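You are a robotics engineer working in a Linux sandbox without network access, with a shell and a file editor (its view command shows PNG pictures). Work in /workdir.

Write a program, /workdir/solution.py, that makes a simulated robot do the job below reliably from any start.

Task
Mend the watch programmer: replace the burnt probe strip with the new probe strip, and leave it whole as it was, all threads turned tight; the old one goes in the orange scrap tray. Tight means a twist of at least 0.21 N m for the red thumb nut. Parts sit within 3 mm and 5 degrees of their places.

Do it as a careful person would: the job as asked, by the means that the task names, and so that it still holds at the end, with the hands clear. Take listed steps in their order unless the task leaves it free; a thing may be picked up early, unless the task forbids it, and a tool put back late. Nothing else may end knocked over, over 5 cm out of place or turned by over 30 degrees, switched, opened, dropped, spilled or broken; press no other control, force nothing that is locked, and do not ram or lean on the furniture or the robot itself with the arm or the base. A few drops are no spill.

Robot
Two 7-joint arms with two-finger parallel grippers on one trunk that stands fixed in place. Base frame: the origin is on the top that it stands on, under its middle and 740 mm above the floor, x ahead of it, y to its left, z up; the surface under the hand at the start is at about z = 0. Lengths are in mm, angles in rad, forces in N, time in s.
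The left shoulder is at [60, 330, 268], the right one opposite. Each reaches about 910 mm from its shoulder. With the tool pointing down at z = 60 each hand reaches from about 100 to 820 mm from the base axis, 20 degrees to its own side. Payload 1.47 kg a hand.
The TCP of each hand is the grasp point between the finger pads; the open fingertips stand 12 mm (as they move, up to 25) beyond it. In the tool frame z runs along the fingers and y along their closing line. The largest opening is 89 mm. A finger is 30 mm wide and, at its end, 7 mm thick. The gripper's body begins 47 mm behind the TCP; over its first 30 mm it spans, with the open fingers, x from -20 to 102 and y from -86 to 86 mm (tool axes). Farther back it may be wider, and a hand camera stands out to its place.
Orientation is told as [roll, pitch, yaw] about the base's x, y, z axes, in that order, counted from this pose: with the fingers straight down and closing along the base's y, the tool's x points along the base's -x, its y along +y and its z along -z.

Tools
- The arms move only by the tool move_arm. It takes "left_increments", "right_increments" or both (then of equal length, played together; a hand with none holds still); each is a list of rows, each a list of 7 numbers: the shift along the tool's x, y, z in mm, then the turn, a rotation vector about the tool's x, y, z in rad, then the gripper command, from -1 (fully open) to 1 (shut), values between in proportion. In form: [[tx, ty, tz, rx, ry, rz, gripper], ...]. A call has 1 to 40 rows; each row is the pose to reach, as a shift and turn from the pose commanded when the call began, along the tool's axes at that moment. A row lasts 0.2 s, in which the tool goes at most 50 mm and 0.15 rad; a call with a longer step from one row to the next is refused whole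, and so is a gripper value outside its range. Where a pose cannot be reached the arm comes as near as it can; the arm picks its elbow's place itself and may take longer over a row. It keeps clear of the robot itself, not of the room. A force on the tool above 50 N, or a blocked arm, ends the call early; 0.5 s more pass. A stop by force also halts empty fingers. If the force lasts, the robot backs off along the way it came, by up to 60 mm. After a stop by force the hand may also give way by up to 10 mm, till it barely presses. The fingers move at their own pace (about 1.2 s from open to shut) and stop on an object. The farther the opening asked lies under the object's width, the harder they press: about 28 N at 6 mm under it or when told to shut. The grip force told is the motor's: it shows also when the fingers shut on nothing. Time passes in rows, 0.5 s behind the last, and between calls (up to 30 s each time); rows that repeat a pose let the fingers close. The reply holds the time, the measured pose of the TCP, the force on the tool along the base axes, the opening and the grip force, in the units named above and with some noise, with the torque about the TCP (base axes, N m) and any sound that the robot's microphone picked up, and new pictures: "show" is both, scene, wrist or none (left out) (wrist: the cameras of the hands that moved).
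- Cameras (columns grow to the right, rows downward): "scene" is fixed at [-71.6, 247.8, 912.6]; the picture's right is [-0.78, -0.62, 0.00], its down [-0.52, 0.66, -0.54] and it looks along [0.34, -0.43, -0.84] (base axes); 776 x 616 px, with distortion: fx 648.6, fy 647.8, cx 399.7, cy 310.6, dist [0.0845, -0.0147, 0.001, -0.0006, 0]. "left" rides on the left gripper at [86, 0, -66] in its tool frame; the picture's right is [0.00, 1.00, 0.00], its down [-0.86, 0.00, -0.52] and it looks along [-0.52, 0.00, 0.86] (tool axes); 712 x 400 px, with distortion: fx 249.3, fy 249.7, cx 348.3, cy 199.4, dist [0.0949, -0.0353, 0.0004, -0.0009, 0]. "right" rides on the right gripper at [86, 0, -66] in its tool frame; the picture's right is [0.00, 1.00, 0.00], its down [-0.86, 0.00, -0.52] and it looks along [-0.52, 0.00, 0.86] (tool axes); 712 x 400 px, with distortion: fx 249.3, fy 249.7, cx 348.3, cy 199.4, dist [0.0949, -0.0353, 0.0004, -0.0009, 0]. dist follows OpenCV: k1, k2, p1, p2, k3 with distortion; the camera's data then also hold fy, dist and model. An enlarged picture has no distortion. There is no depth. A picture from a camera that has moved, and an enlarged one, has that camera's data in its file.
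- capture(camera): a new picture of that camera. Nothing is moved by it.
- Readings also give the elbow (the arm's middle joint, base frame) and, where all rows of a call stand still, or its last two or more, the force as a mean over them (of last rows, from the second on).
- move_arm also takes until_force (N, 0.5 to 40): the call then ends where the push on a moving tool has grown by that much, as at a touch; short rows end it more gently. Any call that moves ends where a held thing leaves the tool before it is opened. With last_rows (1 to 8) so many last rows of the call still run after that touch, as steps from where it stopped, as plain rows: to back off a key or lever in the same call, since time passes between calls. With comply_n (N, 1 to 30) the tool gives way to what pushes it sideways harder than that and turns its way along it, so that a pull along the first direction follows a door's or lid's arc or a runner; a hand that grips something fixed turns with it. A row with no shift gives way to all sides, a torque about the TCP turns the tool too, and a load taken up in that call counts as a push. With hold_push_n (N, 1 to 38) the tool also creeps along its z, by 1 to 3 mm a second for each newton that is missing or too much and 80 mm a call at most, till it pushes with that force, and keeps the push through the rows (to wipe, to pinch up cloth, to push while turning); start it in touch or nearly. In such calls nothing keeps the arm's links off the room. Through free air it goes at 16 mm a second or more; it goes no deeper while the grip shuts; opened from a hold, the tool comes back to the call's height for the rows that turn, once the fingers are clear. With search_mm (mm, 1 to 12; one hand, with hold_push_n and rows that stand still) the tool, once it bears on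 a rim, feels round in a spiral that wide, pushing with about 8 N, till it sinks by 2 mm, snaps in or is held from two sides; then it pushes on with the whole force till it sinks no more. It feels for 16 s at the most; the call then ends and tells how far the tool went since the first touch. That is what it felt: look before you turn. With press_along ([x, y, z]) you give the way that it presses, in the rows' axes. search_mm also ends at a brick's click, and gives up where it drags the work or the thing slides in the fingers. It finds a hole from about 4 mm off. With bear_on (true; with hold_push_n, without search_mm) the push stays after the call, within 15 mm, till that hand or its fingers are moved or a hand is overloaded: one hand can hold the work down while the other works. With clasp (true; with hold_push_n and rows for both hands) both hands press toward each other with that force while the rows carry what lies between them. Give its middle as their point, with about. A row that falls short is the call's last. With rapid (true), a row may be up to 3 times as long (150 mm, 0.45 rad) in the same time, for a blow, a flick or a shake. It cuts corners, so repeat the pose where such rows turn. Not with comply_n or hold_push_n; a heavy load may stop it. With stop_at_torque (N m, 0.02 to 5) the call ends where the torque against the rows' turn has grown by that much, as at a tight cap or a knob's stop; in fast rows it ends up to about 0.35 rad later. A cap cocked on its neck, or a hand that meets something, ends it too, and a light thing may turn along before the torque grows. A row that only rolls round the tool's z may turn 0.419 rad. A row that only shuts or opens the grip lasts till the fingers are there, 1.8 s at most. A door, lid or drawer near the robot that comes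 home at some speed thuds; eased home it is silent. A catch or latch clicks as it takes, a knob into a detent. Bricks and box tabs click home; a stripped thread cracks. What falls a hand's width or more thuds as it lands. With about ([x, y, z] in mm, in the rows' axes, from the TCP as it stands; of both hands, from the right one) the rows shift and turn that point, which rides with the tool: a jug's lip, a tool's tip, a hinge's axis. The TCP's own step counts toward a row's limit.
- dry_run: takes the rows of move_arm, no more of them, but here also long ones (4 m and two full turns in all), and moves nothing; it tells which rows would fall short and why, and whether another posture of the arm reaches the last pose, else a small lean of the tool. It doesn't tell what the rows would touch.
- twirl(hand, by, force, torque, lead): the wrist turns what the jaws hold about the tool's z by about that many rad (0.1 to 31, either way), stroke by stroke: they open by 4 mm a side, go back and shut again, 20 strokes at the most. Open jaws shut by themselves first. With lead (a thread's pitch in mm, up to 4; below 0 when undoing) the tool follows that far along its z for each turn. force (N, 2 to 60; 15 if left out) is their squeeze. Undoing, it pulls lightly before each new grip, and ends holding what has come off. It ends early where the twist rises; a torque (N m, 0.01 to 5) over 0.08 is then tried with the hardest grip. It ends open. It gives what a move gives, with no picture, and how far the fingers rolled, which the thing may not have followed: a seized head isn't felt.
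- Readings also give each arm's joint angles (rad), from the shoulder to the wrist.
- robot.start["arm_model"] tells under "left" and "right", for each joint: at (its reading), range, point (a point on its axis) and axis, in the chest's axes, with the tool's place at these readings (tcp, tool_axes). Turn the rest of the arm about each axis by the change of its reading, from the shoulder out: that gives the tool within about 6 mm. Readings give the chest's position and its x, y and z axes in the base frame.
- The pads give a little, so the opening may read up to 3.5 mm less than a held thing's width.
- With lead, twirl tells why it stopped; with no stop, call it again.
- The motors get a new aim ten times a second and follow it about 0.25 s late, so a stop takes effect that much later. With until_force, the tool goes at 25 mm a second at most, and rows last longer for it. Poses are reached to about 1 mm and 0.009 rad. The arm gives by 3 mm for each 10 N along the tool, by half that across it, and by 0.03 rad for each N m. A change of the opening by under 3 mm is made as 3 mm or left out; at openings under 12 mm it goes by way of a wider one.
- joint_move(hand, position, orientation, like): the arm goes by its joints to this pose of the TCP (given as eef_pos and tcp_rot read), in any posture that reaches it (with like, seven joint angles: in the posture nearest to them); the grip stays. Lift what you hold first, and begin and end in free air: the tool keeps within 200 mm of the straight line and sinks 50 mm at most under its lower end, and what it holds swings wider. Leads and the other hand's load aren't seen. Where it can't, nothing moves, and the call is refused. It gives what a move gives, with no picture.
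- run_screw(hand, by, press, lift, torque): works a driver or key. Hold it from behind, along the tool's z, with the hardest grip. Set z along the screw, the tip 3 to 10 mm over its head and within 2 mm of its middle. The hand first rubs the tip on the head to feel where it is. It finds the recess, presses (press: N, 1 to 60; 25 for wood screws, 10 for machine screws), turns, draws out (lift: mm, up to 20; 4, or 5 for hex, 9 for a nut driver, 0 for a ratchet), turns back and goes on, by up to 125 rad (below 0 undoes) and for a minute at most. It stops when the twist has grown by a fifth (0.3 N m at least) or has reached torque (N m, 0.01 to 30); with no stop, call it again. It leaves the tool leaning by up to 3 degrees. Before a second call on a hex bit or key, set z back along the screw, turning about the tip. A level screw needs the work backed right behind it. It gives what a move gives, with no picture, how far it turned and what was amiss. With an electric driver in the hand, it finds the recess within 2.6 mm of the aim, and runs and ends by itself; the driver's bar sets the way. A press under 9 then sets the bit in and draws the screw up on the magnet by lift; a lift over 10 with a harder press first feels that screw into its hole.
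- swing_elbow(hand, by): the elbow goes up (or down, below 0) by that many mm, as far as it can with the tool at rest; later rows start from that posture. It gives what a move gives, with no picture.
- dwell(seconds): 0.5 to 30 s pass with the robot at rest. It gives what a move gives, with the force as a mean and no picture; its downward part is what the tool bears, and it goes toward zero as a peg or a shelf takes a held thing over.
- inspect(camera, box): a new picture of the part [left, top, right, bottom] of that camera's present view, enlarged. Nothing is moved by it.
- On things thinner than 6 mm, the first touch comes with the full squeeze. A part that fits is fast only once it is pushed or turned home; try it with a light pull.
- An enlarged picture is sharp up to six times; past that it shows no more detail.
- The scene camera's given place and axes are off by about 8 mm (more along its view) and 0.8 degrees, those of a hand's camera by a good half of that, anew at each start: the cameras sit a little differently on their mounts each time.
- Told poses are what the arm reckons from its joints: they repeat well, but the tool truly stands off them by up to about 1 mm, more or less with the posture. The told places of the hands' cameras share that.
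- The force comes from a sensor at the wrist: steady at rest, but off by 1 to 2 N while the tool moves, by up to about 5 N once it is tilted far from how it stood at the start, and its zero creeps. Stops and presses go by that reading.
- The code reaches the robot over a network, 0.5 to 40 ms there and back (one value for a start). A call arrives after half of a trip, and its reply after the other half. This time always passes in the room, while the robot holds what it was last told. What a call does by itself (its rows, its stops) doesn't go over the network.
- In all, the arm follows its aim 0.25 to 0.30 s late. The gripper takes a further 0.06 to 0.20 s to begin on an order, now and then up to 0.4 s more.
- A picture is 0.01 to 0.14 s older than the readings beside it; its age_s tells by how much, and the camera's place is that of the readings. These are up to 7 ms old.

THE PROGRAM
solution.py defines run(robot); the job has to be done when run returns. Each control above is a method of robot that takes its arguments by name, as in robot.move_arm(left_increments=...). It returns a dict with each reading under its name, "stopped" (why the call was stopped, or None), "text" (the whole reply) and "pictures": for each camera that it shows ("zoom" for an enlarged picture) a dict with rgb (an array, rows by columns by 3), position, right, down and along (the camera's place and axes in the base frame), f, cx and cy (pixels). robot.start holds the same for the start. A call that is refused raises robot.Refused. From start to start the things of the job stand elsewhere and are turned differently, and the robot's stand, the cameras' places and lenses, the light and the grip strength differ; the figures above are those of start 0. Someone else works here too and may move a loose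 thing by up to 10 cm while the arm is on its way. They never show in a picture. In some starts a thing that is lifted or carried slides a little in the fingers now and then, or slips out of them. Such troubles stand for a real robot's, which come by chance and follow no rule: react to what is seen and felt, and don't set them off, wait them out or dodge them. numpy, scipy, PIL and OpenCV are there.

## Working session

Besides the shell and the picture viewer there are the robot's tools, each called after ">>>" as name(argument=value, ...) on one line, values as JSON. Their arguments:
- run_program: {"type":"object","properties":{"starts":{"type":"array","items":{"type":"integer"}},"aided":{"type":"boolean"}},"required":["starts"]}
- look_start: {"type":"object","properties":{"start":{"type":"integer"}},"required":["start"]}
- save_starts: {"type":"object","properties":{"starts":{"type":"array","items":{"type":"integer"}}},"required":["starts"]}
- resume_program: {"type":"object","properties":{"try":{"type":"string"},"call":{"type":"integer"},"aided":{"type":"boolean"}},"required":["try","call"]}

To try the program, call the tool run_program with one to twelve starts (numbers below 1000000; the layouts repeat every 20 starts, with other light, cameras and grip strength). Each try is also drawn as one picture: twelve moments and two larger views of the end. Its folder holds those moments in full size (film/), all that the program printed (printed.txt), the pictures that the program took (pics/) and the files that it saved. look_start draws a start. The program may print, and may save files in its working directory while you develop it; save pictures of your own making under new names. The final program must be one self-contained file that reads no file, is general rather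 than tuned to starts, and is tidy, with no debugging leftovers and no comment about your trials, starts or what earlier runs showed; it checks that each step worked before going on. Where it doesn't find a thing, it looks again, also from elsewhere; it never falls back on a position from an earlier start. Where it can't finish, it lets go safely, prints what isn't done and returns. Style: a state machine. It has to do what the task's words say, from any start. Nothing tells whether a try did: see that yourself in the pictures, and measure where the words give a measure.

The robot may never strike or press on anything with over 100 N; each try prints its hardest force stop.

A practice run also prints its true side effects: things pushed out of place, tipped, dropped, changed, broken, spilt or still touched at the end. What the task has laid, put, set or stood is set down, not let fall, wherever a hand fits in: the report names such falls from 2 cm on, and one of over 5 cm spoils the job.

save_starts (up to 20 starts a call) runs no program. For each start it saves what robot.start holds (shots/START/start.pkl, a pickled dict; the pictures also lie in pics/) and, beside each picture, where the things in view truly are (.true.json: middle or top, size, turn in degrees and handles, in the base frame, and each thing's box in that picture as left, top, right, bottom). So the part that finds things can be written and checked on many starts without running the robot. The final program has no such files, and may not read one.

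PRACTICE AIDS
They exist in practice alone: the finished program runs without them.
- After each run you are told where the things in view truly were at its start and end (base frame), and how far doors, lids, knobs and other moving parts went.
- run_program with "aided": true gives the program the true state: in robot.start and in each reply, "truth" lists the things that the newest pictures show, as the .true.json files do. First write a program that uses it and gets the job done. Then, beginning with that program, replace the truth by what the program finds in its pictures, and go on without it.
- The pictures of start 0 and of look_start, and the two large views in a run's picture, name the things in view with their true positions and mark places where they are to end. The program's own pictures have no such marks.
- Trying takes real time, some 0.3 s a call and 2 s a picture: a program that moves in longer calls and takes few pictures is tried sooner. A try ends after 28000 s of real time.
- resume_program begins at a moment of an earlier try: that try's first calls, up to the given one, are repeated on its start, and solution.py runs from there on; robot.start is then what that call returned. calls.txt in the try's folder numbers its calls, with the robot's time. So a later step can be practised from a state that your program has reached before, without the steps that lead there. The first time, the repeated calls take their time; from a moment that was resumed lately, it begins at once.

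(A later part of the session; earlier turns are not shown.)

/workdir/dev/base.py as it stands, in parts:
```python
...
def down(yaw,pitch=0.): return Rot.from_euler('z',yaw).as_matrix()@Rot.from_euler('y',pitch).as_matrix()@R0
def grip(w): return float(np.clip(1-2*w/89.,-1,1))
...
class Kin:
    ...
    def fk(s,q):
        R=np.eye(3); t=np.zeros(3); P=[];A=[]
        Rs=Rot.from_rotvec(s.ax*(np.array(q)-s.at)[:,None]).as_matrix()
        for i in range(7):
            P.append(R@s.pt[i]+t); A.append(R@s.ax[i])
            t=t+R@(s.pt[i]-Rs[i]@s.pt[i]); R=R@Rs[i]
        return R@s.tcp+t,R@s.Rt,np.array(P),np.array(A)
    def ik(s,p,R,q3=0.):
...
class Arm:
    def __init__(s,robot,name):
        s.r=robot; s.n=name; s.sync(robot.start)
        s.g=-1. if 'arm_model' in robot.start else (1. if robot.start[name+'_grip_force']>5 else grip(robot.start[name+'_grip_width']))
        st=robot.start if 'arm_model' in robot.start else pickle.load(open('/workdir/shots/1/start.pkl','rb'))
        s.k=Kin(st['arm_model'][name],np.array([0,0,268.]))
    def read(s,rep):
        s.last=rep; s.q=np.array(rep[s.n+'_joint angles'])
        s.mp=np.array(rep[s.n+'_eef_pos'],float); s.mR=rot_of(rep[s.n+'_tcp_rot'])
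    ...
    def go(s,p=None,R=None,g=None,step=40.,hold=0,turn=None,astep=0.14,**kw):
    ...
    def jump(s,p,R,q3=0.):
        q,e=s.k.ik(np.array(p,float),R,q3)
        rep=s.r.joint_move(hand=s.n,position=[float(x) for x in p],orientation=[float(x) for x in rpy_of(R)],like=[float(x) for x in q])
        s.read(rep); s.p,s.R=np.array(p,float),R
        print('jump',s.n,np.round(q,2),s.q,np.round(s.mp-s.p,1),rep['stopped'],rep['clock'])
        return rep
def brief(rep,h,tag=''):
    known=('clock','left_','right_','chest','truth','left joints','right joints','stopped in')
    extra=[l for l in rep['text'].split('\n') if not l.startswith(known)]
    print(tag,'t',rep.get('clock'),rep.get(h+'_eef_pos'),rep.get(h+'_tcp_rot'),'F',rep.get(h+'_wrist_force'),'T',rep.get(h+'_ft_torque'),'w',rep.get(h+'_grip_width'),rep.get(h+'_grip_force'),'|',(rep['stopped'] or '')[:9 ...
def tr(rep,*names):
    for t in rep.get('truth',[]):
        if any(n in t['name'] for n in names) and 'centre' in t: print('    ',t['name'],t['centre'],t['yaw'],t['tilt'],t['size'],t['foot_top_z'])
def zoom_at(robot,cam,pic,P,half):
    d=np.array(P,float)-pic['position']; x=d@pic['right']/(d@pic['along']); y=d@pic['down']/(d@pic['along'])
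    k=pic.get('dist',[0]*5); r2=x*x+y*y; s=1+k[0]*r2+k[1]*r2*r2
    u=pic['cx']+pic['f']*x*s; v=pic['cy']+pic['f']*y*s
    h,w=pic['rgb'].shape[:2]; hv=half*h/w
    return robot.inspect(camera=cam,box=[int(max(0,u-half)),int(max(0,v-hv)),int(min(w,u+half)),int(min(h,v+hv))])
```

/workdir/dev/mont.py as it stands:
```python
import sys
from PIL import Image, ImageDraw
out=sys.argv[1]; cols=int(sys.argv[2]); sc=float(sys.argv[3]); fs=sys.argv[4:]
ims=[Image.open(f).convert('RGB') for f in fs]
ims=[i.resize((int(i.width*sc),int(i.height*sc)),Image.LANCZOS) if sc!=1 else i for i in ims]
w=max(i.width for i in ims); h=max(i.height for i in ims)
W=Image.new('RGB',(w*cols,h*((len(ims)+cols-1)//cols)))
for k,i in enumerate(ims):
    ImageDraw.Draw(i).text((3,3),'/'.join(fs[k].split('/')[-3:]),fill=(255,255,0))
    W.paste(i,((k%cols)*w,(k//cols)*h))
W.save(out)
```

View /workdir/m0.png

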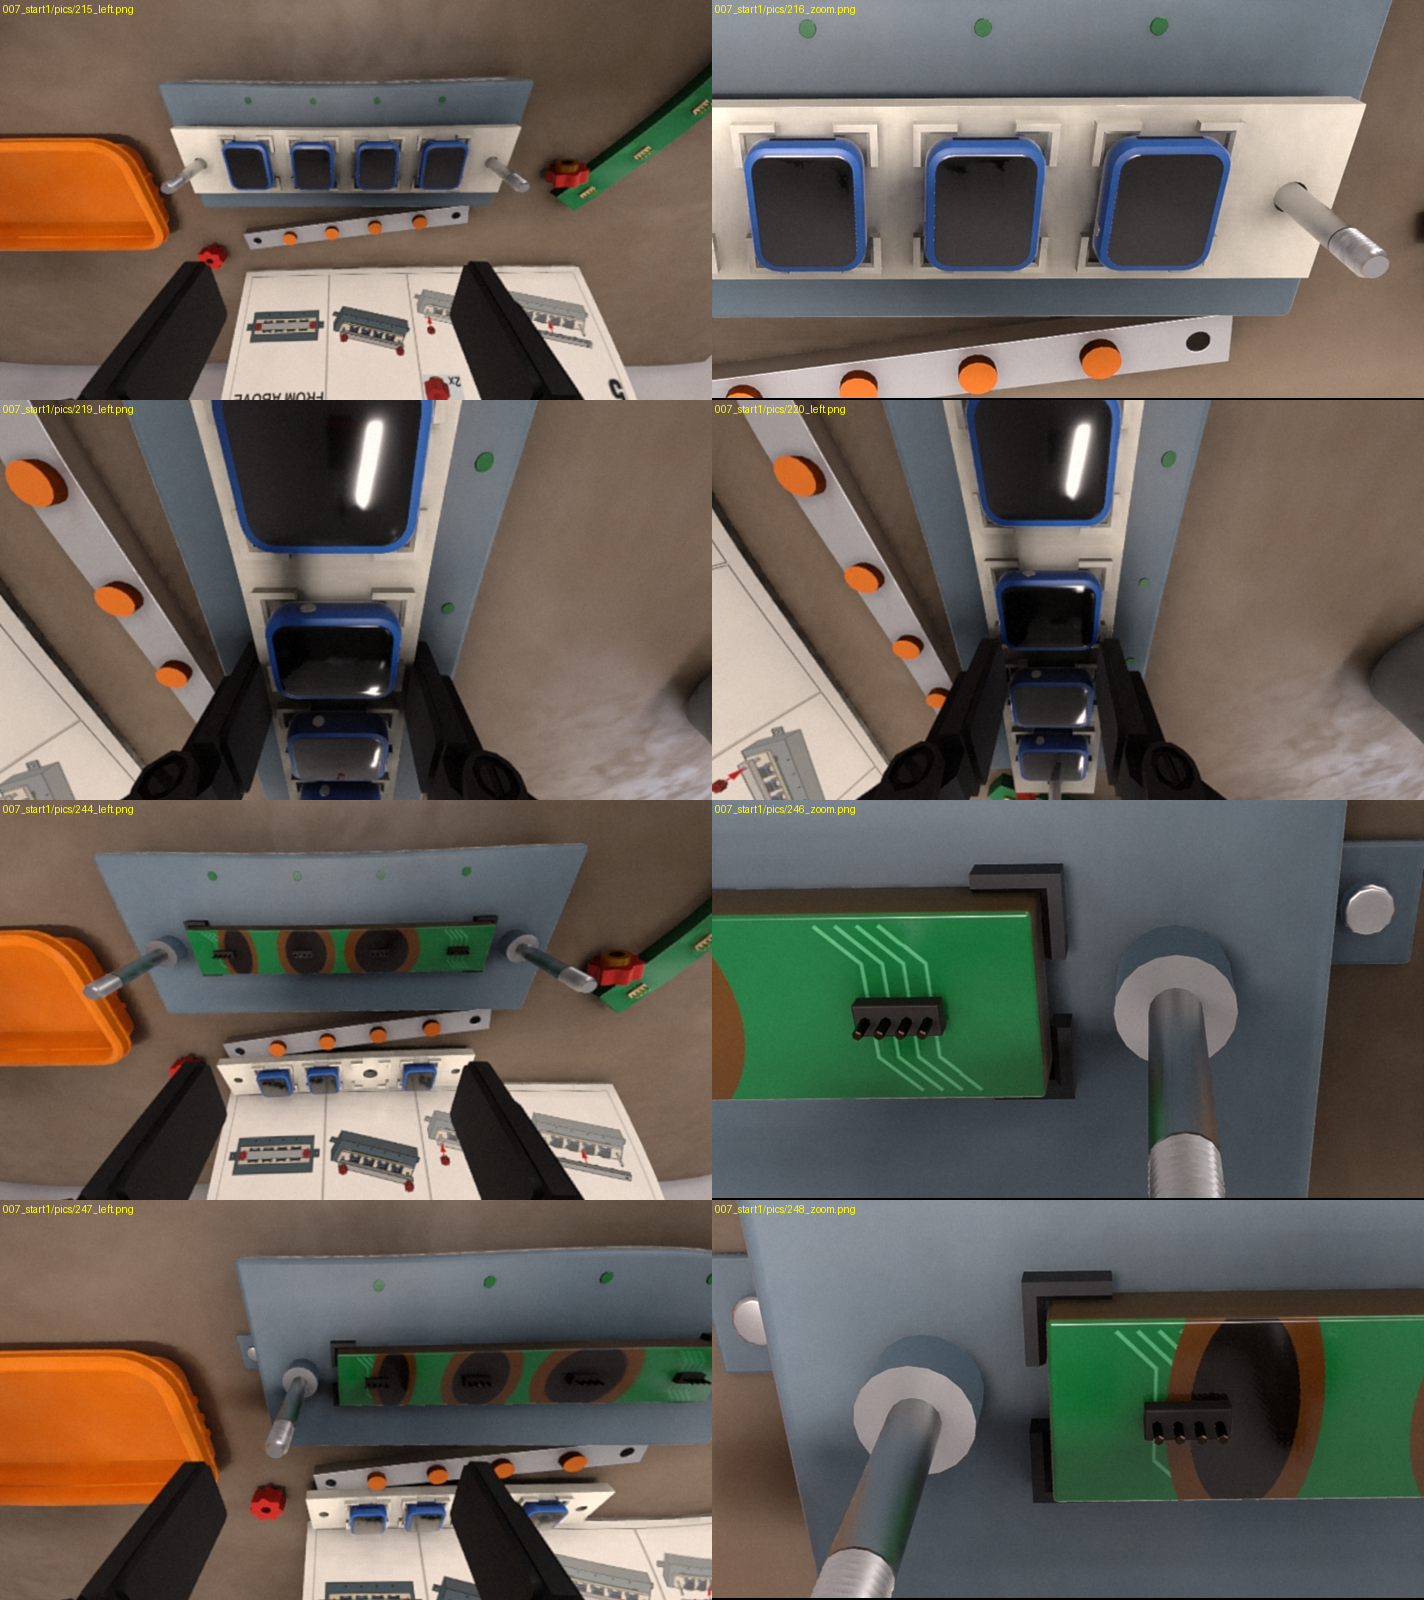

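```bash
cd /workdir; python3 - <<'E'
s=open('dev/base.py').read()
s=s.replace("s.g=-1. if 'arm_model' in robot.start else (1. if robot.start[name+'_grip_force']>5 else grip(robot.start[name+'_grip_width']))","s.g=1. if robot.start[name+'_grip_force']>5 else grip(robot.start[name+'_grip_width'])")
s=s.replace("'stopped in')","'stopped in','stops so far')")
open('dev/base.py','w').write(s)
E
cat dev/base.py > solution.py; cat >> solution.py <<'E'
def put(A,xy,z,w,name):
    A.go([*xy,z+10]); rep=A.go([*xy,z-8],step=1.,until_force=4); brief(rep,A.n,'down')
    rep=A.go(g=grip(w),show='wrist'); tr(rep,name)
    A.go([*xy,z+40],step=15); return A.go([*xy,160],show='wrist')
def run(robot):
    L=Arm(robot,'left'); R=Arm(robot,'right')
    L.go([390,-55,140],step=15)
    rep=put(L,[390,-55],30,50,'bar')
    rep=L.go([280,-55,150],down(np.pi/2),g=grip(75))
    rep=L.go([280,-55,65],step=10,until_force=5); brief(rep,'left')
    rep=L.go(g=1); brief(rep,'left')
    for z in (66,67,68,70,72,75,78,82,90,100,110,120,135):
        rep=L.go([280,-55,z],step=3,show='wrist'); brief(rep,'left'); tr(rep,'plate')
        if rep['stopped']: return
    L.go([165,-55,135],step=10)
    L.go([165,-55,60],step=10)
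    rep=put(L,[165,-55],22,80,'plate'); tr(rep,'mod')
E
```

```text
(no output)
```

>>> resume_program(try="runs/006_start1", call=174, aided=true)

```text
start 1: the program ran to its end; ended at 330 s after 29 calls; force stops 0; side effects: none; picture: runs/008_start1/film.png
truly, at the start (base frame, mm): new probe strip middle [269.0, 228.0, 10.0], turned -36.0 degrees; nest plate middle [280.0, -55.0, 53.0], turned -90.0 degrees; clamp bar middle [280.0, -55.0, 75.0], turned -90.0 degrees; blue watch module middle [280.0, 20.0, 60.0], turned -90.0 degrees; blue watch module middle [280.0, -30.0, 60.0], turned -90.0 degrees; blue watch module middle [280.0, -80.0, 60.0], turned -90.0 degrees; blue watch module middle [280.0, -130.0, 60.0], turned -90.0 degrees; red thumb nut middle [280.0, 60.0, 93.0], turned -90.0 degrees; red thumb nut middle [280.0, -170.0, 93.0], turned -90.0 degrees; orange scrap tray top [330.0, -375.0, 4.0], turned -90.0 degrees; leaflet middle [545.0, 24.0, 133.0], turned -88.0 degrees; orange scrap tray middle [330.0, -375.0, 17.0], turned -90.0 degrees
truly, at the end (base frame, mm): new probe strip middle [269.0, 228.0, 10.0], turned -36.0 degrees; nest plate middle [164.0, -54.0, 6.0], turned -90.0 degrees; clamp bar middle [390.0, -56.0, 9.0], turned -90.0 degrees; blue watch module middle [164.0, 21.0, 14.0], turned -90.0 degrees; blue watch module middle [164.0, -29.0, 14.0], turned -90.0 degrees; blue watch module middle [164.0, -79.0, 14.0], turned -90.0 degrees; blue watch module middle [164.0, -129.0, 14.0], turned -90.0 degrees; red thumb nut middle [308.0, 156.0, 14.0], turned -72.0 degrees; red thumb nut middle [421.0, -220.0, 10.0], turned -79.0 degrees; burnt probe strip middle [280.0, -55.0, 45.0],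 turned -90.0 degrees; orange scrap tray top [330.0, -375.0, 4.0], turned -90.0 degrees; orange scrap tray middle [330.0, -375.0, 17.0], turned -90.0 degrees; leaflet middle [545.0, 24.0, 133.0], turned -88.0 degrees
9.8, -54.7, 70.2] [0.002, 0.004, 1.572] F [0.0, 0.2, -3.0] T [-0.02, 0.01, 0.0] w 54.0 27.5 |  | 
     nest plate [280.0, -55.0, 58.0] -90.0 0 [256.0, 54.0, 12.0] [52.0, 64.0]
 t 308.2 [279.6, -54.6, 71.6] [0.002, 0.002, 1.572] F [0.0, 0.1, -3.0] T [0.0, -0.01, 0.0] w 54.0 26.9 |  | 
     nest plate [279.0, -55.0, 60.0] -90.0 0 [256.0, 54.0, 12.0] [54.0, 65.0]
 t 308.9 [279.5, -54.0, 74.7] [0.002, 0.002, 1.572] F [0.3, 0.0, -3.3] T [0.02, 0.01, 0.02] w 54.0 27.2 |  | 
     nest plate [279.0, -55.0, 62.0] -90.0 0 [256.0, 54.0, 12.0] [57.0, 68.0]
 t 309.9 [279.6, -54.2, 78.1] [0.002, 0.002, 1.572] F [0.2, 0.2, -3.2] T [-0.01, 0.01, -0.02] w 54.0 27.9 |  | 
     nest plate [279.0, -55.0, 66.0] -90.0 0 [256.0, 54.0, 12.0] [60.0, 71.0]
 t 310.8 [279.5, -54.0, 82.0] [0.002, 0.004, 1.572] F [-0.2, -0.2, -3.1] T [0.04, -0.02, -0.01] w 54.0 27.1 |  | 
     nest plate [279.0, -55.0, 70.0] -90.0 0 [256.0, 54.0, 12.0] [64.0, 76.0]
 t 312.0 [279.9, -54.5, 90.0] [0.002, 0.002, 1.572] F [0.0, 0.1, -3.1] T [0.0, 0.0, -0.01] w 54.0 26.9 |  | 
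     nest plate [279.0, -55.0, 78.0] -90.0 0 [256.0, 54.0, 12.0] [72.0, 83.0]
 t 313.4 [279.4, -53.9, 99.9] [0.002, 0.004, 1.572] F [-0.2, 0.0, -2.8] T [0.02, -0.02, -0.01] w 54.0 27.5 |  | 
     nest plate [279.0, -54.0, 88.0] -90.0 0 [256.0, 54.0, 12.0] [82.0, 93.0]
 t 314.7 [279.9, -54.4, 110.2] [0.002, 0.004, 1.572] F [-0.2, 0.1, -3.0] T [0.01, -0.02, -0.01] w 54.0 27.1 |  | 
     nest plate [280.0, -55.0, 98.0] -90.0 0 [256.0, 54.0, 12.0] [92.0, 104.0]
 t 316.1 [280.0, -54.0, 120.2] [0.002, 0.004, 1.572] F [0.1, 0.1, -2.6] T [0.01, 0.02, -0.01] w 54.0 27.7 |  | 
     nest plate [280.0, -54.0, 105.0] -90.0 0 [256.0, 54.0, 12.0] [99.0, 112.0]
 t 317.7 [279.9, -53.9, 135.2] [0.002, 0.004, 1.572] F [0.0, 0.1, -3.1] T [-0.01, 0.01, 0.0] w 54.0 28.1 |  | 
     nest plate [280.0, -54.0, 120.0] -90.0 0 [256.0, 54.0, 12.0] [113.0, 127.0]
down t 326.6 [164.7, -54.0, 22.2] [0.002, 0.002, 1.572] F [0.0, -0.1, -3.0] T [0.03, 0.01, 0.0] w 54.0 28.0 | stopped in row 12 (left hand): the force on the tool changed by as much as was asked; the  | 
     nest plate [164.0, -54.0, 6.0] -90.0 0 [256.0, 54.0, 12.0] [0.0, 12.0]
     blue watch module [164.0, 21.0, 14.0] -90.0 0 [33.0, 39.0, 11.0] [8.0, 19.0]
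     blue watch module [164.0, -29.0, 14.0] -90.0 0 [33.0, 39.0, 11.0] [8.0, 19.0]
     blue watch module [164.0, -79.0, 14.0] -90.0 0 [33.0, 39.0, 11.0] [8.0, 19.0]
     blue watch module [164.0, -129.0, 14.0] -90.0 0 [33.0, 39.0, 11.0] [8.0, 19.0]
```

```bash
cd /workdir; D=$(ls -d runs/* | tail -1); cut -c1-150 $D/printed.txt | head -22; ls $D/pics/*.png | xargs -n1 basename | xargs
```

```text
down t 292.1 [389.8, -55.9, 30.2] [0.0, -0.003, 1.572] F [-0.1, 0.0, -2.4] T [0.01, -0.02, 0.0] w 24.0 28.3 | stopped in row 13 (left hand): the force
     clamp bar [390.0, -56.0, 9.0] -90.0 0 [256.0, 24.0, 18.0] [0.0, 18.0]
 t 300.9 [279.3, -53.9, 64.5] [0.003, 0.002, 1.572] F [0.2, 0.3, -0.6] T [-0.03, 0.03, 0.0] w 74.4 0.1 |  | 
 t 302.8 [279.6, -54.5, 65.1] [0.002, 0.002, 1.572] F [0.2, 0.5, -0.6] T [-0.15, 0.04, 0.01] w 54.0 27.0 |  | 
 t 304.3 [279.6, -55.1, 66.4] [0.002, 0.002, 1.572] F [0.1, 0.5, -0.8] T [-0.06, 0.03, -0.01] w 54.0 26.6 |  | 
     nest plate [280.0, -56.0, 54.0] -90.0 0 [256.0, 54.0, 12.0] [48.0, 60.0]
 t 305.1 [279.6, -54.9, 66.5] [0.002, 0.002, 1.572] F [0.1, 0.4, -0.8] T [-0.06, 0.02, -0.01] w 54.0 27.7 |  | 
     nest plate [280.0, -55.0, 54.0] -90.0 0 [256.0, 54.0, 12.0] [48.0, 60.0]
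 t 305.9 [279.9, -55.1, 67.8] [0.002, 0.004, 1.572] F [0.1, 0.2, -3.2] T [-0.02, 0.02, -0.01] w 54.0 27.1 |  | 
     nest plate [280.0, -56.0, 56.0] -90.0 0 [256.0, 54.0, 12.0] [50.0, 61.0]
 t 307.4 [279.8, -54.7, 70.2] [0.002, 0.004, 1.572] F [0.0, 0.2, -3.0] T [-0.02, 0.01, 0.0] w 54.0 27.5 |  | 
     nest plate [280.0, -55.0, 58.0] -90.0 0 [256.0, 54.0, 12.0] [52.0, 64.0]
 t 308.2 [279.6, -54.6, 71.6] [0.002, 0.002, 1.572] F [0.0, 0.1, -3.0] T [0.0, -0.01, 0.0] w 54.0 26.9 |  | 
     nest plate [279.0, -55.0, 60.0] -90.0 0 [256.0, 54.0, 12.0] [54.0, 65.0]
 t 308.9 [279.5, -54.0, 74.7] [0.002, 0.002, 1.572] F [0.3, 0.0, -3.3] T [0.02, 0.01, 0.02] w 54.0 27.2 |  | 
     nest plate [279.0, -55.0, 62.0] -90.0 0 [256.0, 54.0, 12.0] [57.0, 68.0]
 t 309.9 [279.6, -54.2, 78.1] [0.002, 0.002, 1.572] F [0.2, 0.2, -3.2] T [-0.01, 0.01, -0.02] w 54.0 27.9 |  | 
     nest plate [279.0, -55.0, 66.0] -90.0 0 [256.0, 54.0, 12.0] [60.0, 71.0]
 t 310.8 [279.5, -54.0, 82.0] [0.002, 0.004, 1.572] F [-0.2, -0.2, -3.1] T [0.04, -0.02, -0.01] w 54.0 27.1 |  | 
     nest plate [279.0, -55.0, 70.0] -90.0 0 [256.0, 54.0, 12.0] [64.0, 76.0]
 t 312.0 [279.9, -54.5, 90.0] [0.002, 0.002, 1.572] F [0.0, 0.1, -3.1] T [0.0, 0.0, -0.01] w 54.0 26.9 |  | 
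     nest plate [279.0, -55.0, 78.0] -90.0 0 [256.0, 54.0, 12.0] [72.0, 83.0]
209_left.png 209_scene.png 213_left.png 215_left.png 220_left.png 221_left.png 222_left.png 223_left.png 224_left.png 225_left.png 226_left.png 227_left.png 228_left.png 229_left.png 230_left.png 231_left.png 232_left.png 238_left.png 240_left.png
```

```bash
cd /workdir; cat > dev/ortho.py <<'E'
import pickle,numpy as np,cv2,json,sys
def project(pic,P):
    d=P-pic['position']; z=d@pic['along']; x=d@pic['right']/z; y=d@pic['down']/z
    k1,k2,p1,p2,k3=pic['dist']; r2=x*x+y*y; s=1+k1*r2+k2*r2*r2
    return pic['cx']+pic['f']*(x*s+2*p1*x*y+p2*(r2+2*x*x)), pic['cy']+pic['fy']*(y*s+p1*(r2+2*y*y)+2*p2*x*y)
res=4
X,Y=np.meshgrid(np.arange(800,-200,-res),np.arange(750,-810,-res),indexing='ij')
P=np.dstack([X,Y,0*X]).astype(float)
T=[]
for s in range(20):
    d=pickle.load(open(f'shots/{s}/start.pkl','rb')); p=d['pictures']['scene']
    u,v=project(p,P); o=cv2.remap(p['rgb'],u.astype('f4'),v.astype('f4'),1)
    px=lambda x,y:(int((750-y)/res),int((800-x)/res))
    for y in (330,-330):
        for r in (240,700): cv2.circle(o,px(60,y),r//res,(255,255,0) if y>0 else (0,255,255),1)
    for t in json.load(open(f'shots/{s}/pics/000_scene.true.json'))['things']:
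        if t['name']=='leaflet':
            b=cv2.boxPoints((t['centre'][:2],t['size'][:2],t['yaw']))
            cv2.polylines(o,[np.array([px(*q) for q in b])],True,(255,0,255),1)
    cv2.putText(o,str(s),(5,20),0,0.7,(255,255,0),2); T.append(o)
cv2.imwrite('m0.png',np.vstack([np.hstack(T[i*4:i*4+4]) for i in range(5)])[...,::-1])
E
python3 dev/ortho.py
```

```text
(no output)
```

View /workdir/m0.png

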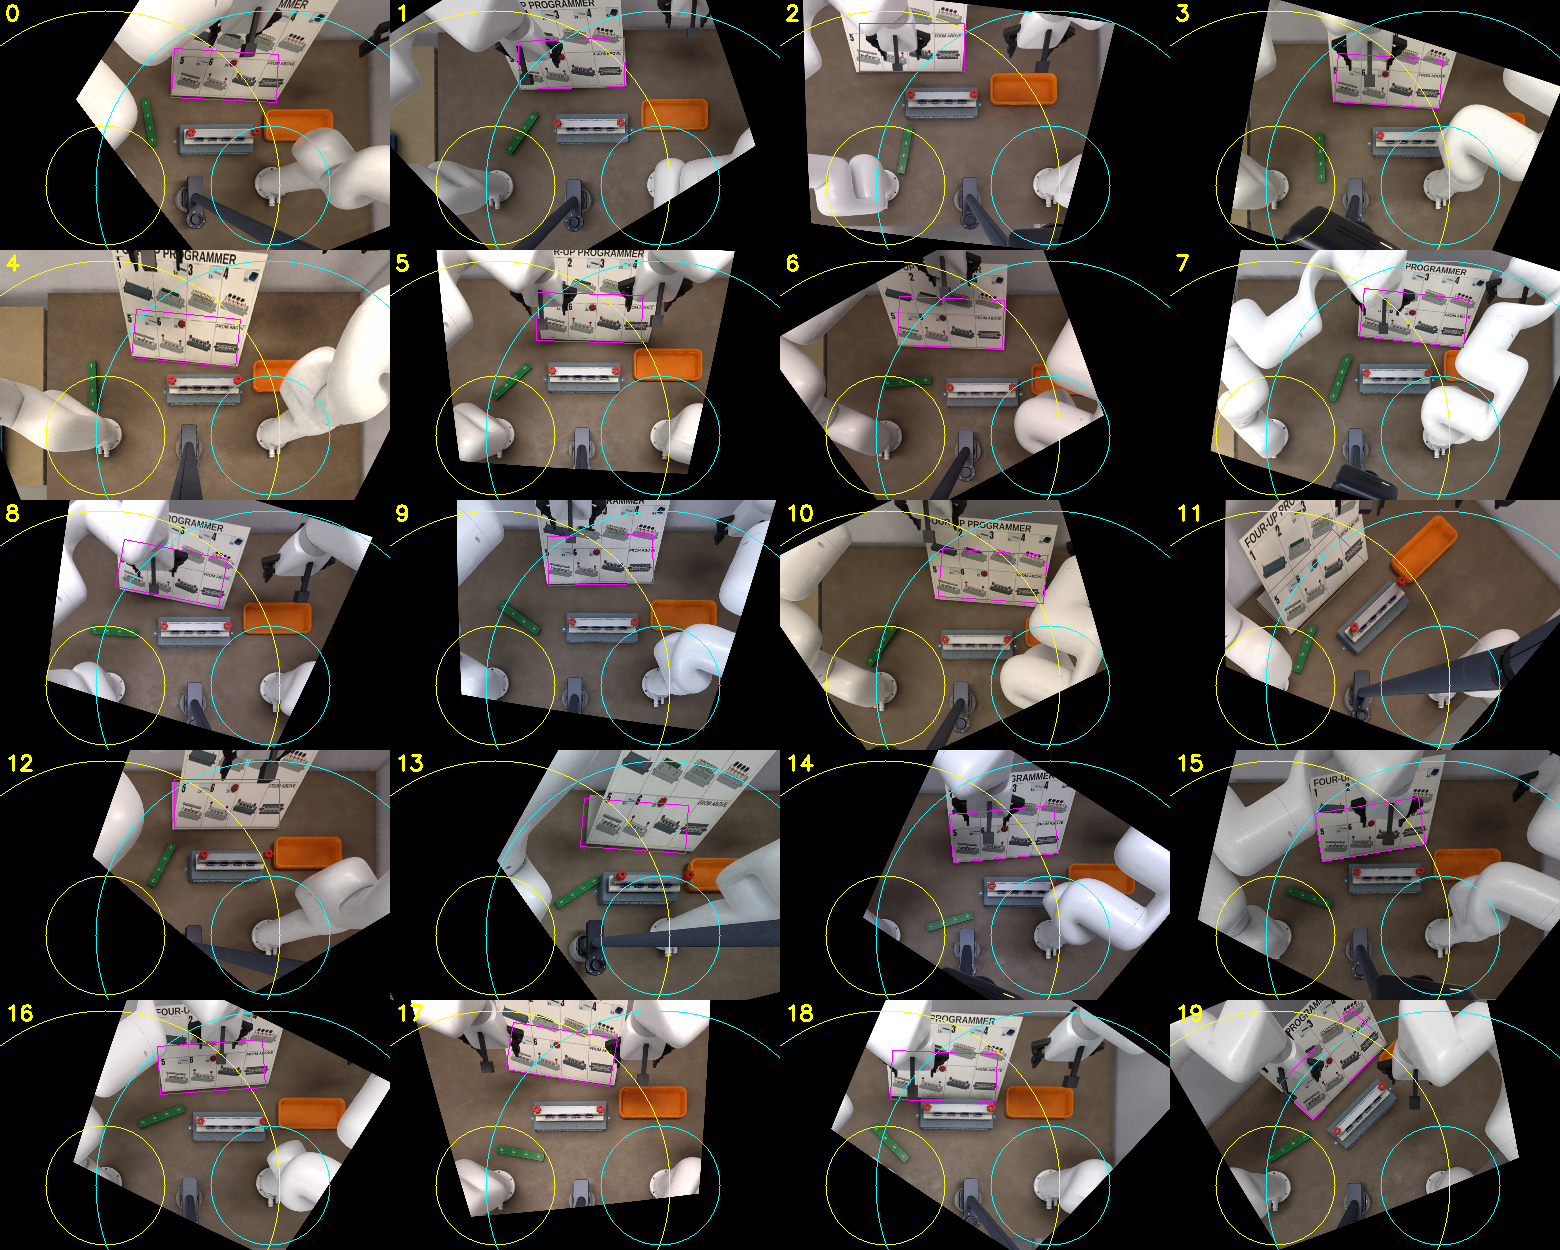

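```bash
cd /workdir; cat dev/base.py > solution.py; cat >> solution.py <<'E'
def dry(A,poses):
    rows=[[float(x) for x in list(A.R.T@(np.array(p)-A.p))+list(rv)+[A.g]] for p,rv in poses]
    return A.r.dry_run(**{A.n+'_increments':rows})
def run(robot):
    L=Arm(robot,'left'); R=Arm(robot,'right')
    L.go([*L.p[:2],340]);R.go([*R.p[:2],340])
    R.jump([330,-600,330],down(np.pi/2+.8))
    b=np.array([60,330,0.])
    for ca in (0,1.0,1.57,-1.57,2.4):
        L.jump(b+[330,0,330],down(np.pi+ca))
        for z in (25,60,120):
            rs=list(range(300,110,-10))
            rep=dry(L,[(b+[330,0,z],[0,0,0])]+[(b+[r,0,z],[0,0,0]) for r in rs])
            if ca==0 and z==25: print(rep)
            print('in',ca,z,rep['text'][:260])
    L.jump(b+[330,0,330],down(np.pi))
    for z in (25,60,120,200):
        rep=dry(L,[(b+[330,0,z],[0,0,0])]+[(b+[r,0,z],[0,0,0]) for r in range(650,820,10)])
        print('out',z,rep['text'][:200])
    for p in ([390,100,330],[300,-50,330],[230,-250,330],[170,-100,330],[390,330,330]):
        rep=L.go(p); print(p,L.q,np.round(L.k.ik(L.p,L.R)[0],2),np.round(L.k.fk(L.q)[0]-L.mp,1),rep['left_elbow'])
    for t in (1.3,-2.6,2.6,-2.6,2.6,-1.3):
        rep=L.go(turn=t,astep=.4); print(t,L.q,rep['clock'])
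    L.jump([250,60,330],down(-np.pi/2)); L.go([200,60,120],show='wrist')
    L.go([250,60,330])
    L.jump([330,600,330],down(-np.pi/2-.8)); robot.capture(camera='scene')
    for cy in (np.pi/2,-np.pi/2):
      R.jump([280,0,330],down(cy))
      for y in (-100,0,100,200):
        rep=dry(R,[([280,y,330],[0,0,0]),([280,y,25],[0,0,0])]+[([x,y,25],[0,0,0]) for x in range(200,30,-10)])
        print('stand',cy,y,rep['text'][:200])
      for x in (150,200,250):
        rep=dry(R,[([x,100,330],[0,0,0]),([x,100,25],[0,0,0])]+[([x,y,25],[0,0,0]) for y in range(200,400,10)])
        print('lbase',cy,x,rep['text'][:200])
E
```

```text
(no output)
```

>>> run_program(starts=[1])

```text
start 1: the program ran to its end; ended at 67 s after 60 calls; force stops 0; side effects: none; picture: runs/009_start1/film.png
truly, at the start (base frame, mm): new probe strip middle [269.0, 228.0, 10.0], turned -36.0 degrees; nest plate middle [280.0, -55.0, 53.0], turned -90.0 degrees; clamp bar middle [280.0, -55.0, 75.0], turned -90.0 degrees; blue watch module middle [280.0, 20.0, 60.0], turned -90.0 degrees; blue watch module middle [280.0, -30.0, 60.0], turned -90.0 degrees; blue watch module middle [280.0, -80.0, 60.0], turned -90.0 degrees; blue watch module middle [280.0, -130.0, 60.0], turned -90.0 degrees; red thumb nut middle [280.0, 60.0, 93.0], turned -90.0 degrees; red thumb nut middle [280.0, -170.0, 93.0], turned -90.0 degrees; orange scrap tray top [330.0, -375.0, 4.0], turned -90.0 degrees; leaflet middle [545.0, 24.0, 133.0], turned -88.0 degrees; orange scrap tray middle [330.0, -375.0, 17.0], turned -90.0 degrees
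truly, at the end (base frame, mm): new probe strip middle [269.0, 228.0, 10.0], turned -36.0 degrees; nest plate middle [280.0, -55.0, 53.0], turned -90.0 degrees; clamp bar middle [280.0, -55.0, 75.0], turned -90.0 degrees; blue watch module middle [280.0, 20.0, 60.0], turned -90.0 degrees; blue watch module middle [280.0, -30.0, 60.0], turned -90.0 degrees; blue watch module middle [280.0, -80.0, 60.0], turned -90.0 degrees; blue watch module middle [280.0, -130.0, 60.0], turned -90.0 degrees; red thumb nut middle [280.0, 60.0, 93.0], turned -90.0 degrees; red thumb nut middle [280.0, -170.0, 93.0], turned -90.0 degrees; orange scrap tray top [330.0, -375.0, 4.0], turned -90.0 degrees; leaflet middle [545.0, 24.0, 133.0], turned -88.0 degrees
ol turned by [-0.262
stand 1.5707963267948966 200 right hand would fall short: row 6, 7, 8, 9, 10, 11, 12, 13, 14, 15, 16, 17, 18, 19 (row 6: the arm would meet the other arm; short by 13.0 mm and 0.0 rad; another posture of the arm reaches the last 
lbase 1.5707963267948966 150 right hand would fall short: row 3, 4, 5, 6, 7, 8, 9, 10, 11, 12, 13, 14, 15, 16, 17, 18, 19, 20, 21, 22 (row 3: the arm would meet the other arm; short by 23.0 mm and 0.0 rad; no clear posture reache
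lbase 1.5707963267948966 200 right hand would fall short: row 7, 8, 9, 10, 11, 12, 13, 14, 15, 16, 17, 18, 19, 20, 21, 22 (row 7: the arm would meet the other arm; short by 11.0 mm and 0.0 rad; no clear posture reaches the last p
lbase 1.5707963267948966 250 right hand would fall short: row 21, 22 (row 21: the arm is stretched; short by 10.0 mm and 0.0 rad; no clear posture reaches the last pose from here; it does with the tool turned by [0.524, 0.0, 0.0]
jump right [ 0.98 -0.28  0.    2.04 -0.    1.38 -0.59] [ 0.993 -0.278 -0.009  2.035 -0.005  1.386 -0.586] [ 0.6 -0.1 -0.7] None 67.2
stand -1.5707963267948966 -100 right hand would fall short: row 19 (row 19: the arm would meet the robot's body; short by 6.0 mm and 0.0 rad; no clear posture reaches the last pose from here; it does with the tool turned by [0.0, 0
stand -1.5707963267948966 0 right hand would fall short: row 12, 13, 14, 15, 16, 17, 18, 19 (row 12: the arm would meet the robot's body; short by 10.0 mm and 0.0 rad; no clear posture reaches the last pose from here)
stand -1.5707963267948966 100 every row is in reach
stand -1.5707963267948966 200 right hand would fall short: row 6, 7, 8, 9, 10, 11, 12, 13, 14, 15, 16, 17, 18, 19 (row 6: the arm would meet the other arm; short by 13.0 mm and 0.0 rad; no clear posture reaches the last pose from 
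lbase -1.5707963267948966 150 right hand would fall short: row 3, 4, 5, 6, 7, 8, 9, 10, 11, 12, 13, 14, 15, 16, 17, 18, 19, 20, 21, 22 (row 3: the arm would meet the other arm; short by 24.0 mm and 0.0 rad; no clear posture reache
lbase -1.5707963267948966 200 right hand would fall short: row 7, 8, 9, 10, 11, 12, 13, 14, 15, 16, 17, 18, 19, 20, 21, 22 (row 7: the arm would meet the other arm; short by 11.0 mm and 0.0 rad; no clear posture reaches the last p
lbase -1.5707963267948966 250 right hand would fall short: row 21, 22 (row 21: the arm is stretched; short by 10.0 mm and 0.0 rad; no clear posture reaches the last pose from here; it does with the tool turned by [0.524, 0.0, 0.0]
```

```bash
cd /workdir; D=$(ls -d runs/* | tail -1); cut -c1-330 $D/printed.txt | head -44; ls $D/pics/*.png | xargs -n1 basename | xargs
```

```text
jump right [-0.79 -0.33  0.    2.08 -0.    1.39 -0.01] [-0.757 -0.332 -0.023  2.084 -0.009  1.386 -0.005] [0.  0.2 0. ] None 5.6
jump left [-0.   -0.51  0.    2.22 -0.    1.43 -0.  ] [-0.021 -0.504  0.012  2.222  0.009  1.426 -0.005] [0.1 0.7 0. ] None 9.1
{'stopped': None, 'text': 'left hand would fall short: row 15, 16, 17, 18, 19, 20 (row 15: joint 4 at its end (1 is at the shoulder); short by 10.0 mm and 0.0 rad; no clear posture reaches the last pose from here; it does with the tool turned by [-0.192, 0.192, 0.0] rad about the base axes)', 'left hand would fall short': 'row 1
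in 0 25 left hand would fall short: row 15, 16, 17, 18, 19, 20 (row 15: joint 4 at its end (1 is at the shoulder); short by 10.0 mm and 0.0 rad; no clear posture reaches the last pose from here; it does with the tool turned by [-0.192, 0.192, 0.0] rad about the base a
in 0 60 left hand would fall short: row 16, 17, 18, 19, 20 (row 16: joint 4 at its end (1 is at the shoulder); short by 6.0 mm and 0.0 rad; no clear posture reaches the last pose from here; it does with the tool turned by [-0.192, 0.192, 0.0] rad about the base axes)
in 0 120 left hand would fall short: row 20 (row 20: the arm would meet the robot's body; short by 5.0 mm and 0.0 rad; another posture of the arm reaches the last pose)
jump left [ 0.   -0.51  0.    2.22 -0.    1.43  1.  ] [-3.000e-03 -5.060e-01  3.000e-03  2.224e+00  2.000e-03  1.422e+00
  9.980e-01] [ 0.1  0.4 -0.4] None 11.1
in 1.0 25 left hand would fall short: row 15, 16, 17, 18, 19, 20 (row 15: joint 4 at its end (1 is at the shoulder); short by 10.0 mm and 0.0 rad; no clear posture reaches the last pose from here)
in 1.0 60 left hand would fall short: row 16, 17, 18, 19, 20 (row 16: joint 4 at its end (1 is at the shoulder); short by 6.0 mm and 0.0 rad; no clear posture reaches the last pose from here)
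in 1.0 120 left hand would fall short: row 20 (row 20: the arm would meet the robot's body; short by 12.0 mm and 0.0 rad; no clear posture reaches the last pose from here)
jump left [ 0.   -0.51  0.    2.22 -0.    1.43  1.57] [-0.023 -0.508  0.017  2.224  0.007  1.424  1.562] [0.  0.5 0.3] None 12.6
in 1.57 25 left hand would fall short: row 15, 16, 17, 18, 19, 20 (row 15: joint 4 at its end (1 is at the shoulder); short by 10.0 mm and 0.0 rad; no clear posture reaches the last pose from here)
in 1.57 60 left hand would fall short: row 16, 17, 18, 19, 20 (row 16: joint 4 at its end (1 is at the shoulder); short by 6.0 mm and 0.0 rad; no clear posture reaches the last pose from here)
in 1.57 120 left hand would fall short: row 17, 18, 19, 20 (row 17: the arm would meet the robot's body; short by 9.0 mm and 0.0 rad; no clear posture reaches the last pose from here)
jump left [-0.   -0.51  0.    2.22 -0.    1.43 -1.57] [ 0.031 -0.506 -0.026  2.222 -0.01   1.428 -1.557] [-0.6  0.1 -0.4] None 16.9
in -1.57 25 left hand would fall short: row 15, 16, 17, 18, 19, 20 (row 15: joint 4 at its end (1 is at the shoulder); short by 10.0 mm and 0.0 rad; no clear posture reaches the last pose from here)
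in -1.57 60 left hand would fall short: row 16, 17, 18, 19, 20 (row 16: joint 4 at its end (1 is at the shoulder); short by 6.0 mm and 0.0 rad; no clear posture reaches the last pose from here)
in -1.57 120 left hand would fall short: row 17, 18, 19, 20 (row 17: the arm would meet the robot's body; short by 6.0 mm and 0.0 rad; no clear posture reaches the last pose from here)
jump left [ 0.   -0.51  0.    2.22 -0.    1.43  2.4 ] [-0.044 -0.506  0.037  2.222  0.014  1.424  2.382] [ 0.1 -0.4 -0.3] None 22.2
in 2.4 25 left hand would fall short: row 12, 13, 14, 15, 16, 17, 18, 19, 20 (row 12: joint 4 at its end (1 is at the shoulder); short by 8.0 mm and 0.0 rad; no clear posture reaches the last pose from here)
in 2.4 60 left hand would fall short: row 15, 16, 17, 18, 19, 20 (row 15: joint 4, 7 at its end (1 is at the shoulder); short by 8.0 mm and 0.0 rad; no clear posture reaches the last pose from here)
in 2.4 120 left hand would fall short: row 19, 20 (row 19: joint 4, 7 at its end (1 is at the shoulder); short by 5.0 mm and 0.0 rad; another posture of the arm reaches the last pose)
jump left [-0.   -0.51  0.    2.22 -0.    1.43 -0.  ] [ 5.000e-03 -5.060e-01 -3.000e-03  2.222e+00 -2.000e-03  1.426e+00
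 -2.000e-03] [-0.1  0.   0. ] None 25.7
out 25 left hand would fall short: row 10, 11, 12, 13, 14, 15, 16, 17, 18 (row 10: the arm is stretched; short by 5.0 mm and 0.0 rad; no clear posture reaches the last pose from here)
out 60 left hand would fall short: row 10, 11, 12, 13, 14, 15, 16, 17, 18 (row 10: the arm is stretched; short by 6.0 mm and 0.0 rad; no clear posture reaches the last pose from here)
out 120 left hand would fall short: row 10, 11, 12, 13, 14, 15, 16, 17, 18 (row 10: the arm is stretched; short by 13.0 mm and 0.0 rad; no clear posture reaches the last pose from here)
out 200 left hand would fall short: row 8, 9, 10, 11, 12, 13, 14, 15, 16, 17, 18 (row 8: the arm is stretched; short by 10.0 mm and 0.0 rad; no clear posture reaches the last pose from here)
[390, 100, 330] [ 0.159 -0.286  0.384  2.021  0.106  1.388  0.508] [ 0.61 -0.26  0.    2.02 -0.    1.38  0.61] [ 0.1  0.1 -0.1] [21.0, 316.0, 563.1]
[300, -50, 330] [ 0.293 -0.131  0.667  1.859  0.08   1.389  0.941] [ 1.01 -0.1   0.    1.86 -0.    1.38  1.01] [-0.1 -0.1 -0. ] [53.1, 298.0, 564.0]
[230, -250, 330] [ 0.836  0.588  0.756  1.073 -0.391  1.614  1.482] [ 1.29  0.5   0.    1.08 -0.    1.57  1.29] [-0.6 -0.6  0.3] [164.0, 161.9, 490.8]
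[170, -100, 330] [ 0.464 -0.175  0.782  1.878  0.124  1.389  1.216] [ 1.32 -0.12  0.    1.88 -0.    1.38  1.32] [ 0.7 -0.3  0.1] [31.0, 303.0, 563.2]
[390, 330, 330] [ 0.183 -0.51  -0.141  2.22  -0.068  1.429  0.068] [-0.   -0.51  0.    2.22 -0.    1.43 -0.  ] [ 0.4 -0.1  0.3] [-35.1, 354.9, 548.9]
1.3 [ 0.473 -0.546 -0.354  2.217 -0.183  1.445 -1.112] 38.7
-2.6 [-0.08  -0.506  0.063  2.22   0.03   1.428  1.272] 40.8
2.6 [ 0.476 -0.55  -0.354  2.218 -0.187  1.445 -1.114] 42.7
-2.6 [-0.106 -0.504  0.082  2.217  0.04   1.431  1.267] 44.8
2.6 [ 0.452 -0.545 -0.337  2.218 -0.173  1.443 -1.121] 46.9
-1.3 [ 0.182 -0.51  -0.136  2.22  -0.068  1.429  0.075] 48.3
jump left [ 0.96 -0.51  0.    2.22 -0.    1.43  2.53] [ 9.650e-01 -5.030e-01 -2.000e-03  2.220e+00 -5.000e-03  1.426e+00
  2.532e+00] [-0.2 -0.6  0.2] None 51.9
jump left [-0.79 -0.33  0.    2.08 -0.    1.39 -0.01] [-0.757 -0.33  -0.024  2.08  -0.005  1.391 -0.009] [-0.2 -0.5  0.3] None 59.0
jump right [ 0.98 -0.28  0.    2.04 -0.    1.38  2.55] [ 0.956 -0.279  0.023  2.037  0.007  1.382  2.548] [ 0.1  0.1 -0.3] None 62.7
000_left.png 000_right.png 000_scene.png 050_left.png 054_scene.png
```

```bash
cd /workdir; cat dev/base.py > solution.py; cat >> solution.py <<'E'
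def snap(A,cam,az,pts):
    R=down(az+np.pi); p=np.array(cam,float)-R@np.array([86,0,-66])
    q,_=A.k.ik(p,R)
    if abs(q[6]-A.q[6])>2.5 or np.linalg.norm(p-A.p)>200: A.go([*A.p[:2],max(A.p[2],200)]); A.jump([*p[:2],max(200,p[2])],R)
    rep=A.go(p,R,hold=2,show='wrist')
    for P,half in pts: zoom_at(A.r,A.n,rep['pictures'][A.n],P,half)
def run(robot):
    L=Arm(robot,'left'); R=Arm(robot,'right')
    L.go(g=-1)
    snap(L,[260,-55,260],np.pi,[([280,-55,45],190),([280,40,45],70),([280,-150,45],70)])
    snap(L,[300,-55,260],0,[([280,-55,45],190),([280,40,45],70),([280,-150,45],70)])
    snap(L,[280,-185,260],-np.pi/2,[([280,-75,45],210),([280,40,65],70),([280,-150,45],70)])
    snap(L,[280,45,170],-np.pi/2,[([280,50,55],110)])
    snap(L,[190,50,170],np.pi,[([280,50,65],110)])
    snap(L,[154,-55,240],np.pi,[([164,-55,8],170),([164,40,8],70)])
    snap(L,[164,-175,230],-np.pi/2,[([164,-75,8],200)])
    snap(L,[380,-55,240],np.pi,[([390,-55,18],170)])
    snap(L,[390,-175,230],-np.pi/2,[([390,-75,18],200)])
    snap(L,[420,-225,150],-np.pi/2,[([421,-220,15],60)])
    snap(L,[269,228,200],np.radians(-126),[([269,228,12],150)])
    snap(L,[308,156,150],np.radians(-126),[([308,156,15],60)])
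E
```

```text
(no output)
```

>>> resume_program(try="runs/008_start1", call=203, aided=true)

```text
start 1: the program ran to its end; ended at 374 s after 40 calls; force stops 0; side effects: none; picture: runs/010_start1/film.png
truly, at the start (base frame, mm): new probe strip middle [269.0, 228.0, 10.0], turned -36.0 degrees; nest plate middle [280.0, -55.0, 53.0], turned -90.0 degrees; clamp bar middle [280.0, -55.0, 75.0], turned -90.0 degrees; blue watch module middle [280.0, 20.0, 60.0], turned -90.0 degrees; blue watch module middle [280.0, -30.0, 60.0], turned -90.0 degrees; blue watch module middle [280.0, -80.0, 60.0], turned -90.0 degrees; blue watch module middle [280.0, -130.0, 60.0], turned -90.0 degrees; red thumb nut middle [280.0, 60.0, 93.0], turned -90.0 degrees; red thumb nut middle [280.0, -170.0, 93.0], turned -90.0 degrees; orange scrap tray top [330.0, -375.0, 4.0], turned -90.0 degrees; leaflet middle [545.0, 24.0, 133.0], turned -88.0 degrees; orange scrap tray middle [330.0, -375.0, 17.0], turned -90.0 degrees
truly, at the end (base frame, mm): new probe strip middle [269.0, 228.0, 10.0], turned -36.0 degrees; nest plate middle [164.0, -55.0, 6.0], turned -90.0 degrees; clamp bar middle [390.0, -56.0, 9.0], turned -90.0 degrees; blue watch module middle [164.0, 20.0, 14.0], turned -90.0 degrees; blue watch module middle [164.0, -30.0, 14.0], turned -90.0 degrees; blue watch module middle [164.0, -80.0, 14.0], turned -90.0 degrees; blue watch module middle [165.0, -130.0, 14.0], turned -90.0 degrees; red thumb nut middle [308.0, 156.0, 14.0], turned -72.0 degrees; red thumb nut middle [421.0, -220.0, 10.0], turned -79.0 degrees; burnt probe strip middle [280.0, -55.0, 45.0], turned -90.0 degrees; orange scrap tray top [330.0, -375.0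, 4.0], turned -90.0 degrees; orange scrap tray middle [330.0, -375.0, 17.0], turned -90.0 degrees; leaflet middle [545.0, 24.0, 133.0], turned -88.0 degrees
jump left [ 1.19 -0.15  0.    2.29 -0.    1.    1.19] [ 1.082 -0.15   0.105  2.288  0.017  1.004  1.175] [ 0.4 -0.2  0. ] None 340.0
jump left [ 0.74 -0.58  0.    2.65 -0.    1.08 -0.84] [ 7.330e-01 -5.850e-01  2.000e-03  2.651e+00  2.000e-03  1.075e+00
 -8.400e-01] [-0.3  0.4 -0.2] None 347.2
jump left [ 0.76  0.32  0.    1.71 -0.    1.11 -2.38] [ 0.698  0.325  0.07   1.703 -0.024  1.119 -2.365] [ 0.2 -0.1  0.4] None 361.4
jump left [ 0.12 -0.74  0.    2.74 -0.    1.14 -2.07] [ 0.152 -0.738 -0.023  2.742 -0.021  1.136 -2.058] [-0.3  0.1 -0.1] None 371.1
```

```bash
cd /workdir; D=$(ls -d runs/* | tail -1); echo $D; ls $D/pics/*.png | xargs -n1 basename | xargs; cat $D/pics/$(ls $D/pics | grep zoom.json | head -1)
```

```text
runs/010_start1
241_left.png 244_left.png 245_zoom.png 246_zoom.png 247_zoom.png 250_left.png 251_zoom.png 252_zoom.png 253_zoom.png 254_left.png 255_zoom.png 256_zoom.png 257_zoom.png 260_left.png 262_zoom.png 263_left.png 264_zoom.png 265_left.png 266_zoom.png 267_zoom.png 268_left.png 269_zoom.png 272_left.png 273_zoom.png 274_left.png 275_zoom.png 276_left.png 278_zoom.png 281_left.png 282_zoom.png 283_left.png 284_zoom.png
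{"position": [260.3, -55.2, 261.1], "right": [0.0041, 1.0, 0.0011], "down": [0.8554, -0.0041, 0.5178], "along": [0.5178, -0.0012, -0.8555], "f": 486.2, "cx": 355.8, "cy": 401.3, "age_s": 0.051}
```

```bash
cd /workdir; P=runs/010_start1/pics; python3 dev/mont.py m0.png 2 1 $P/{245,255,262,264,267,269,273,275,278,284}_zoom.png
```

```text
(no output)
```

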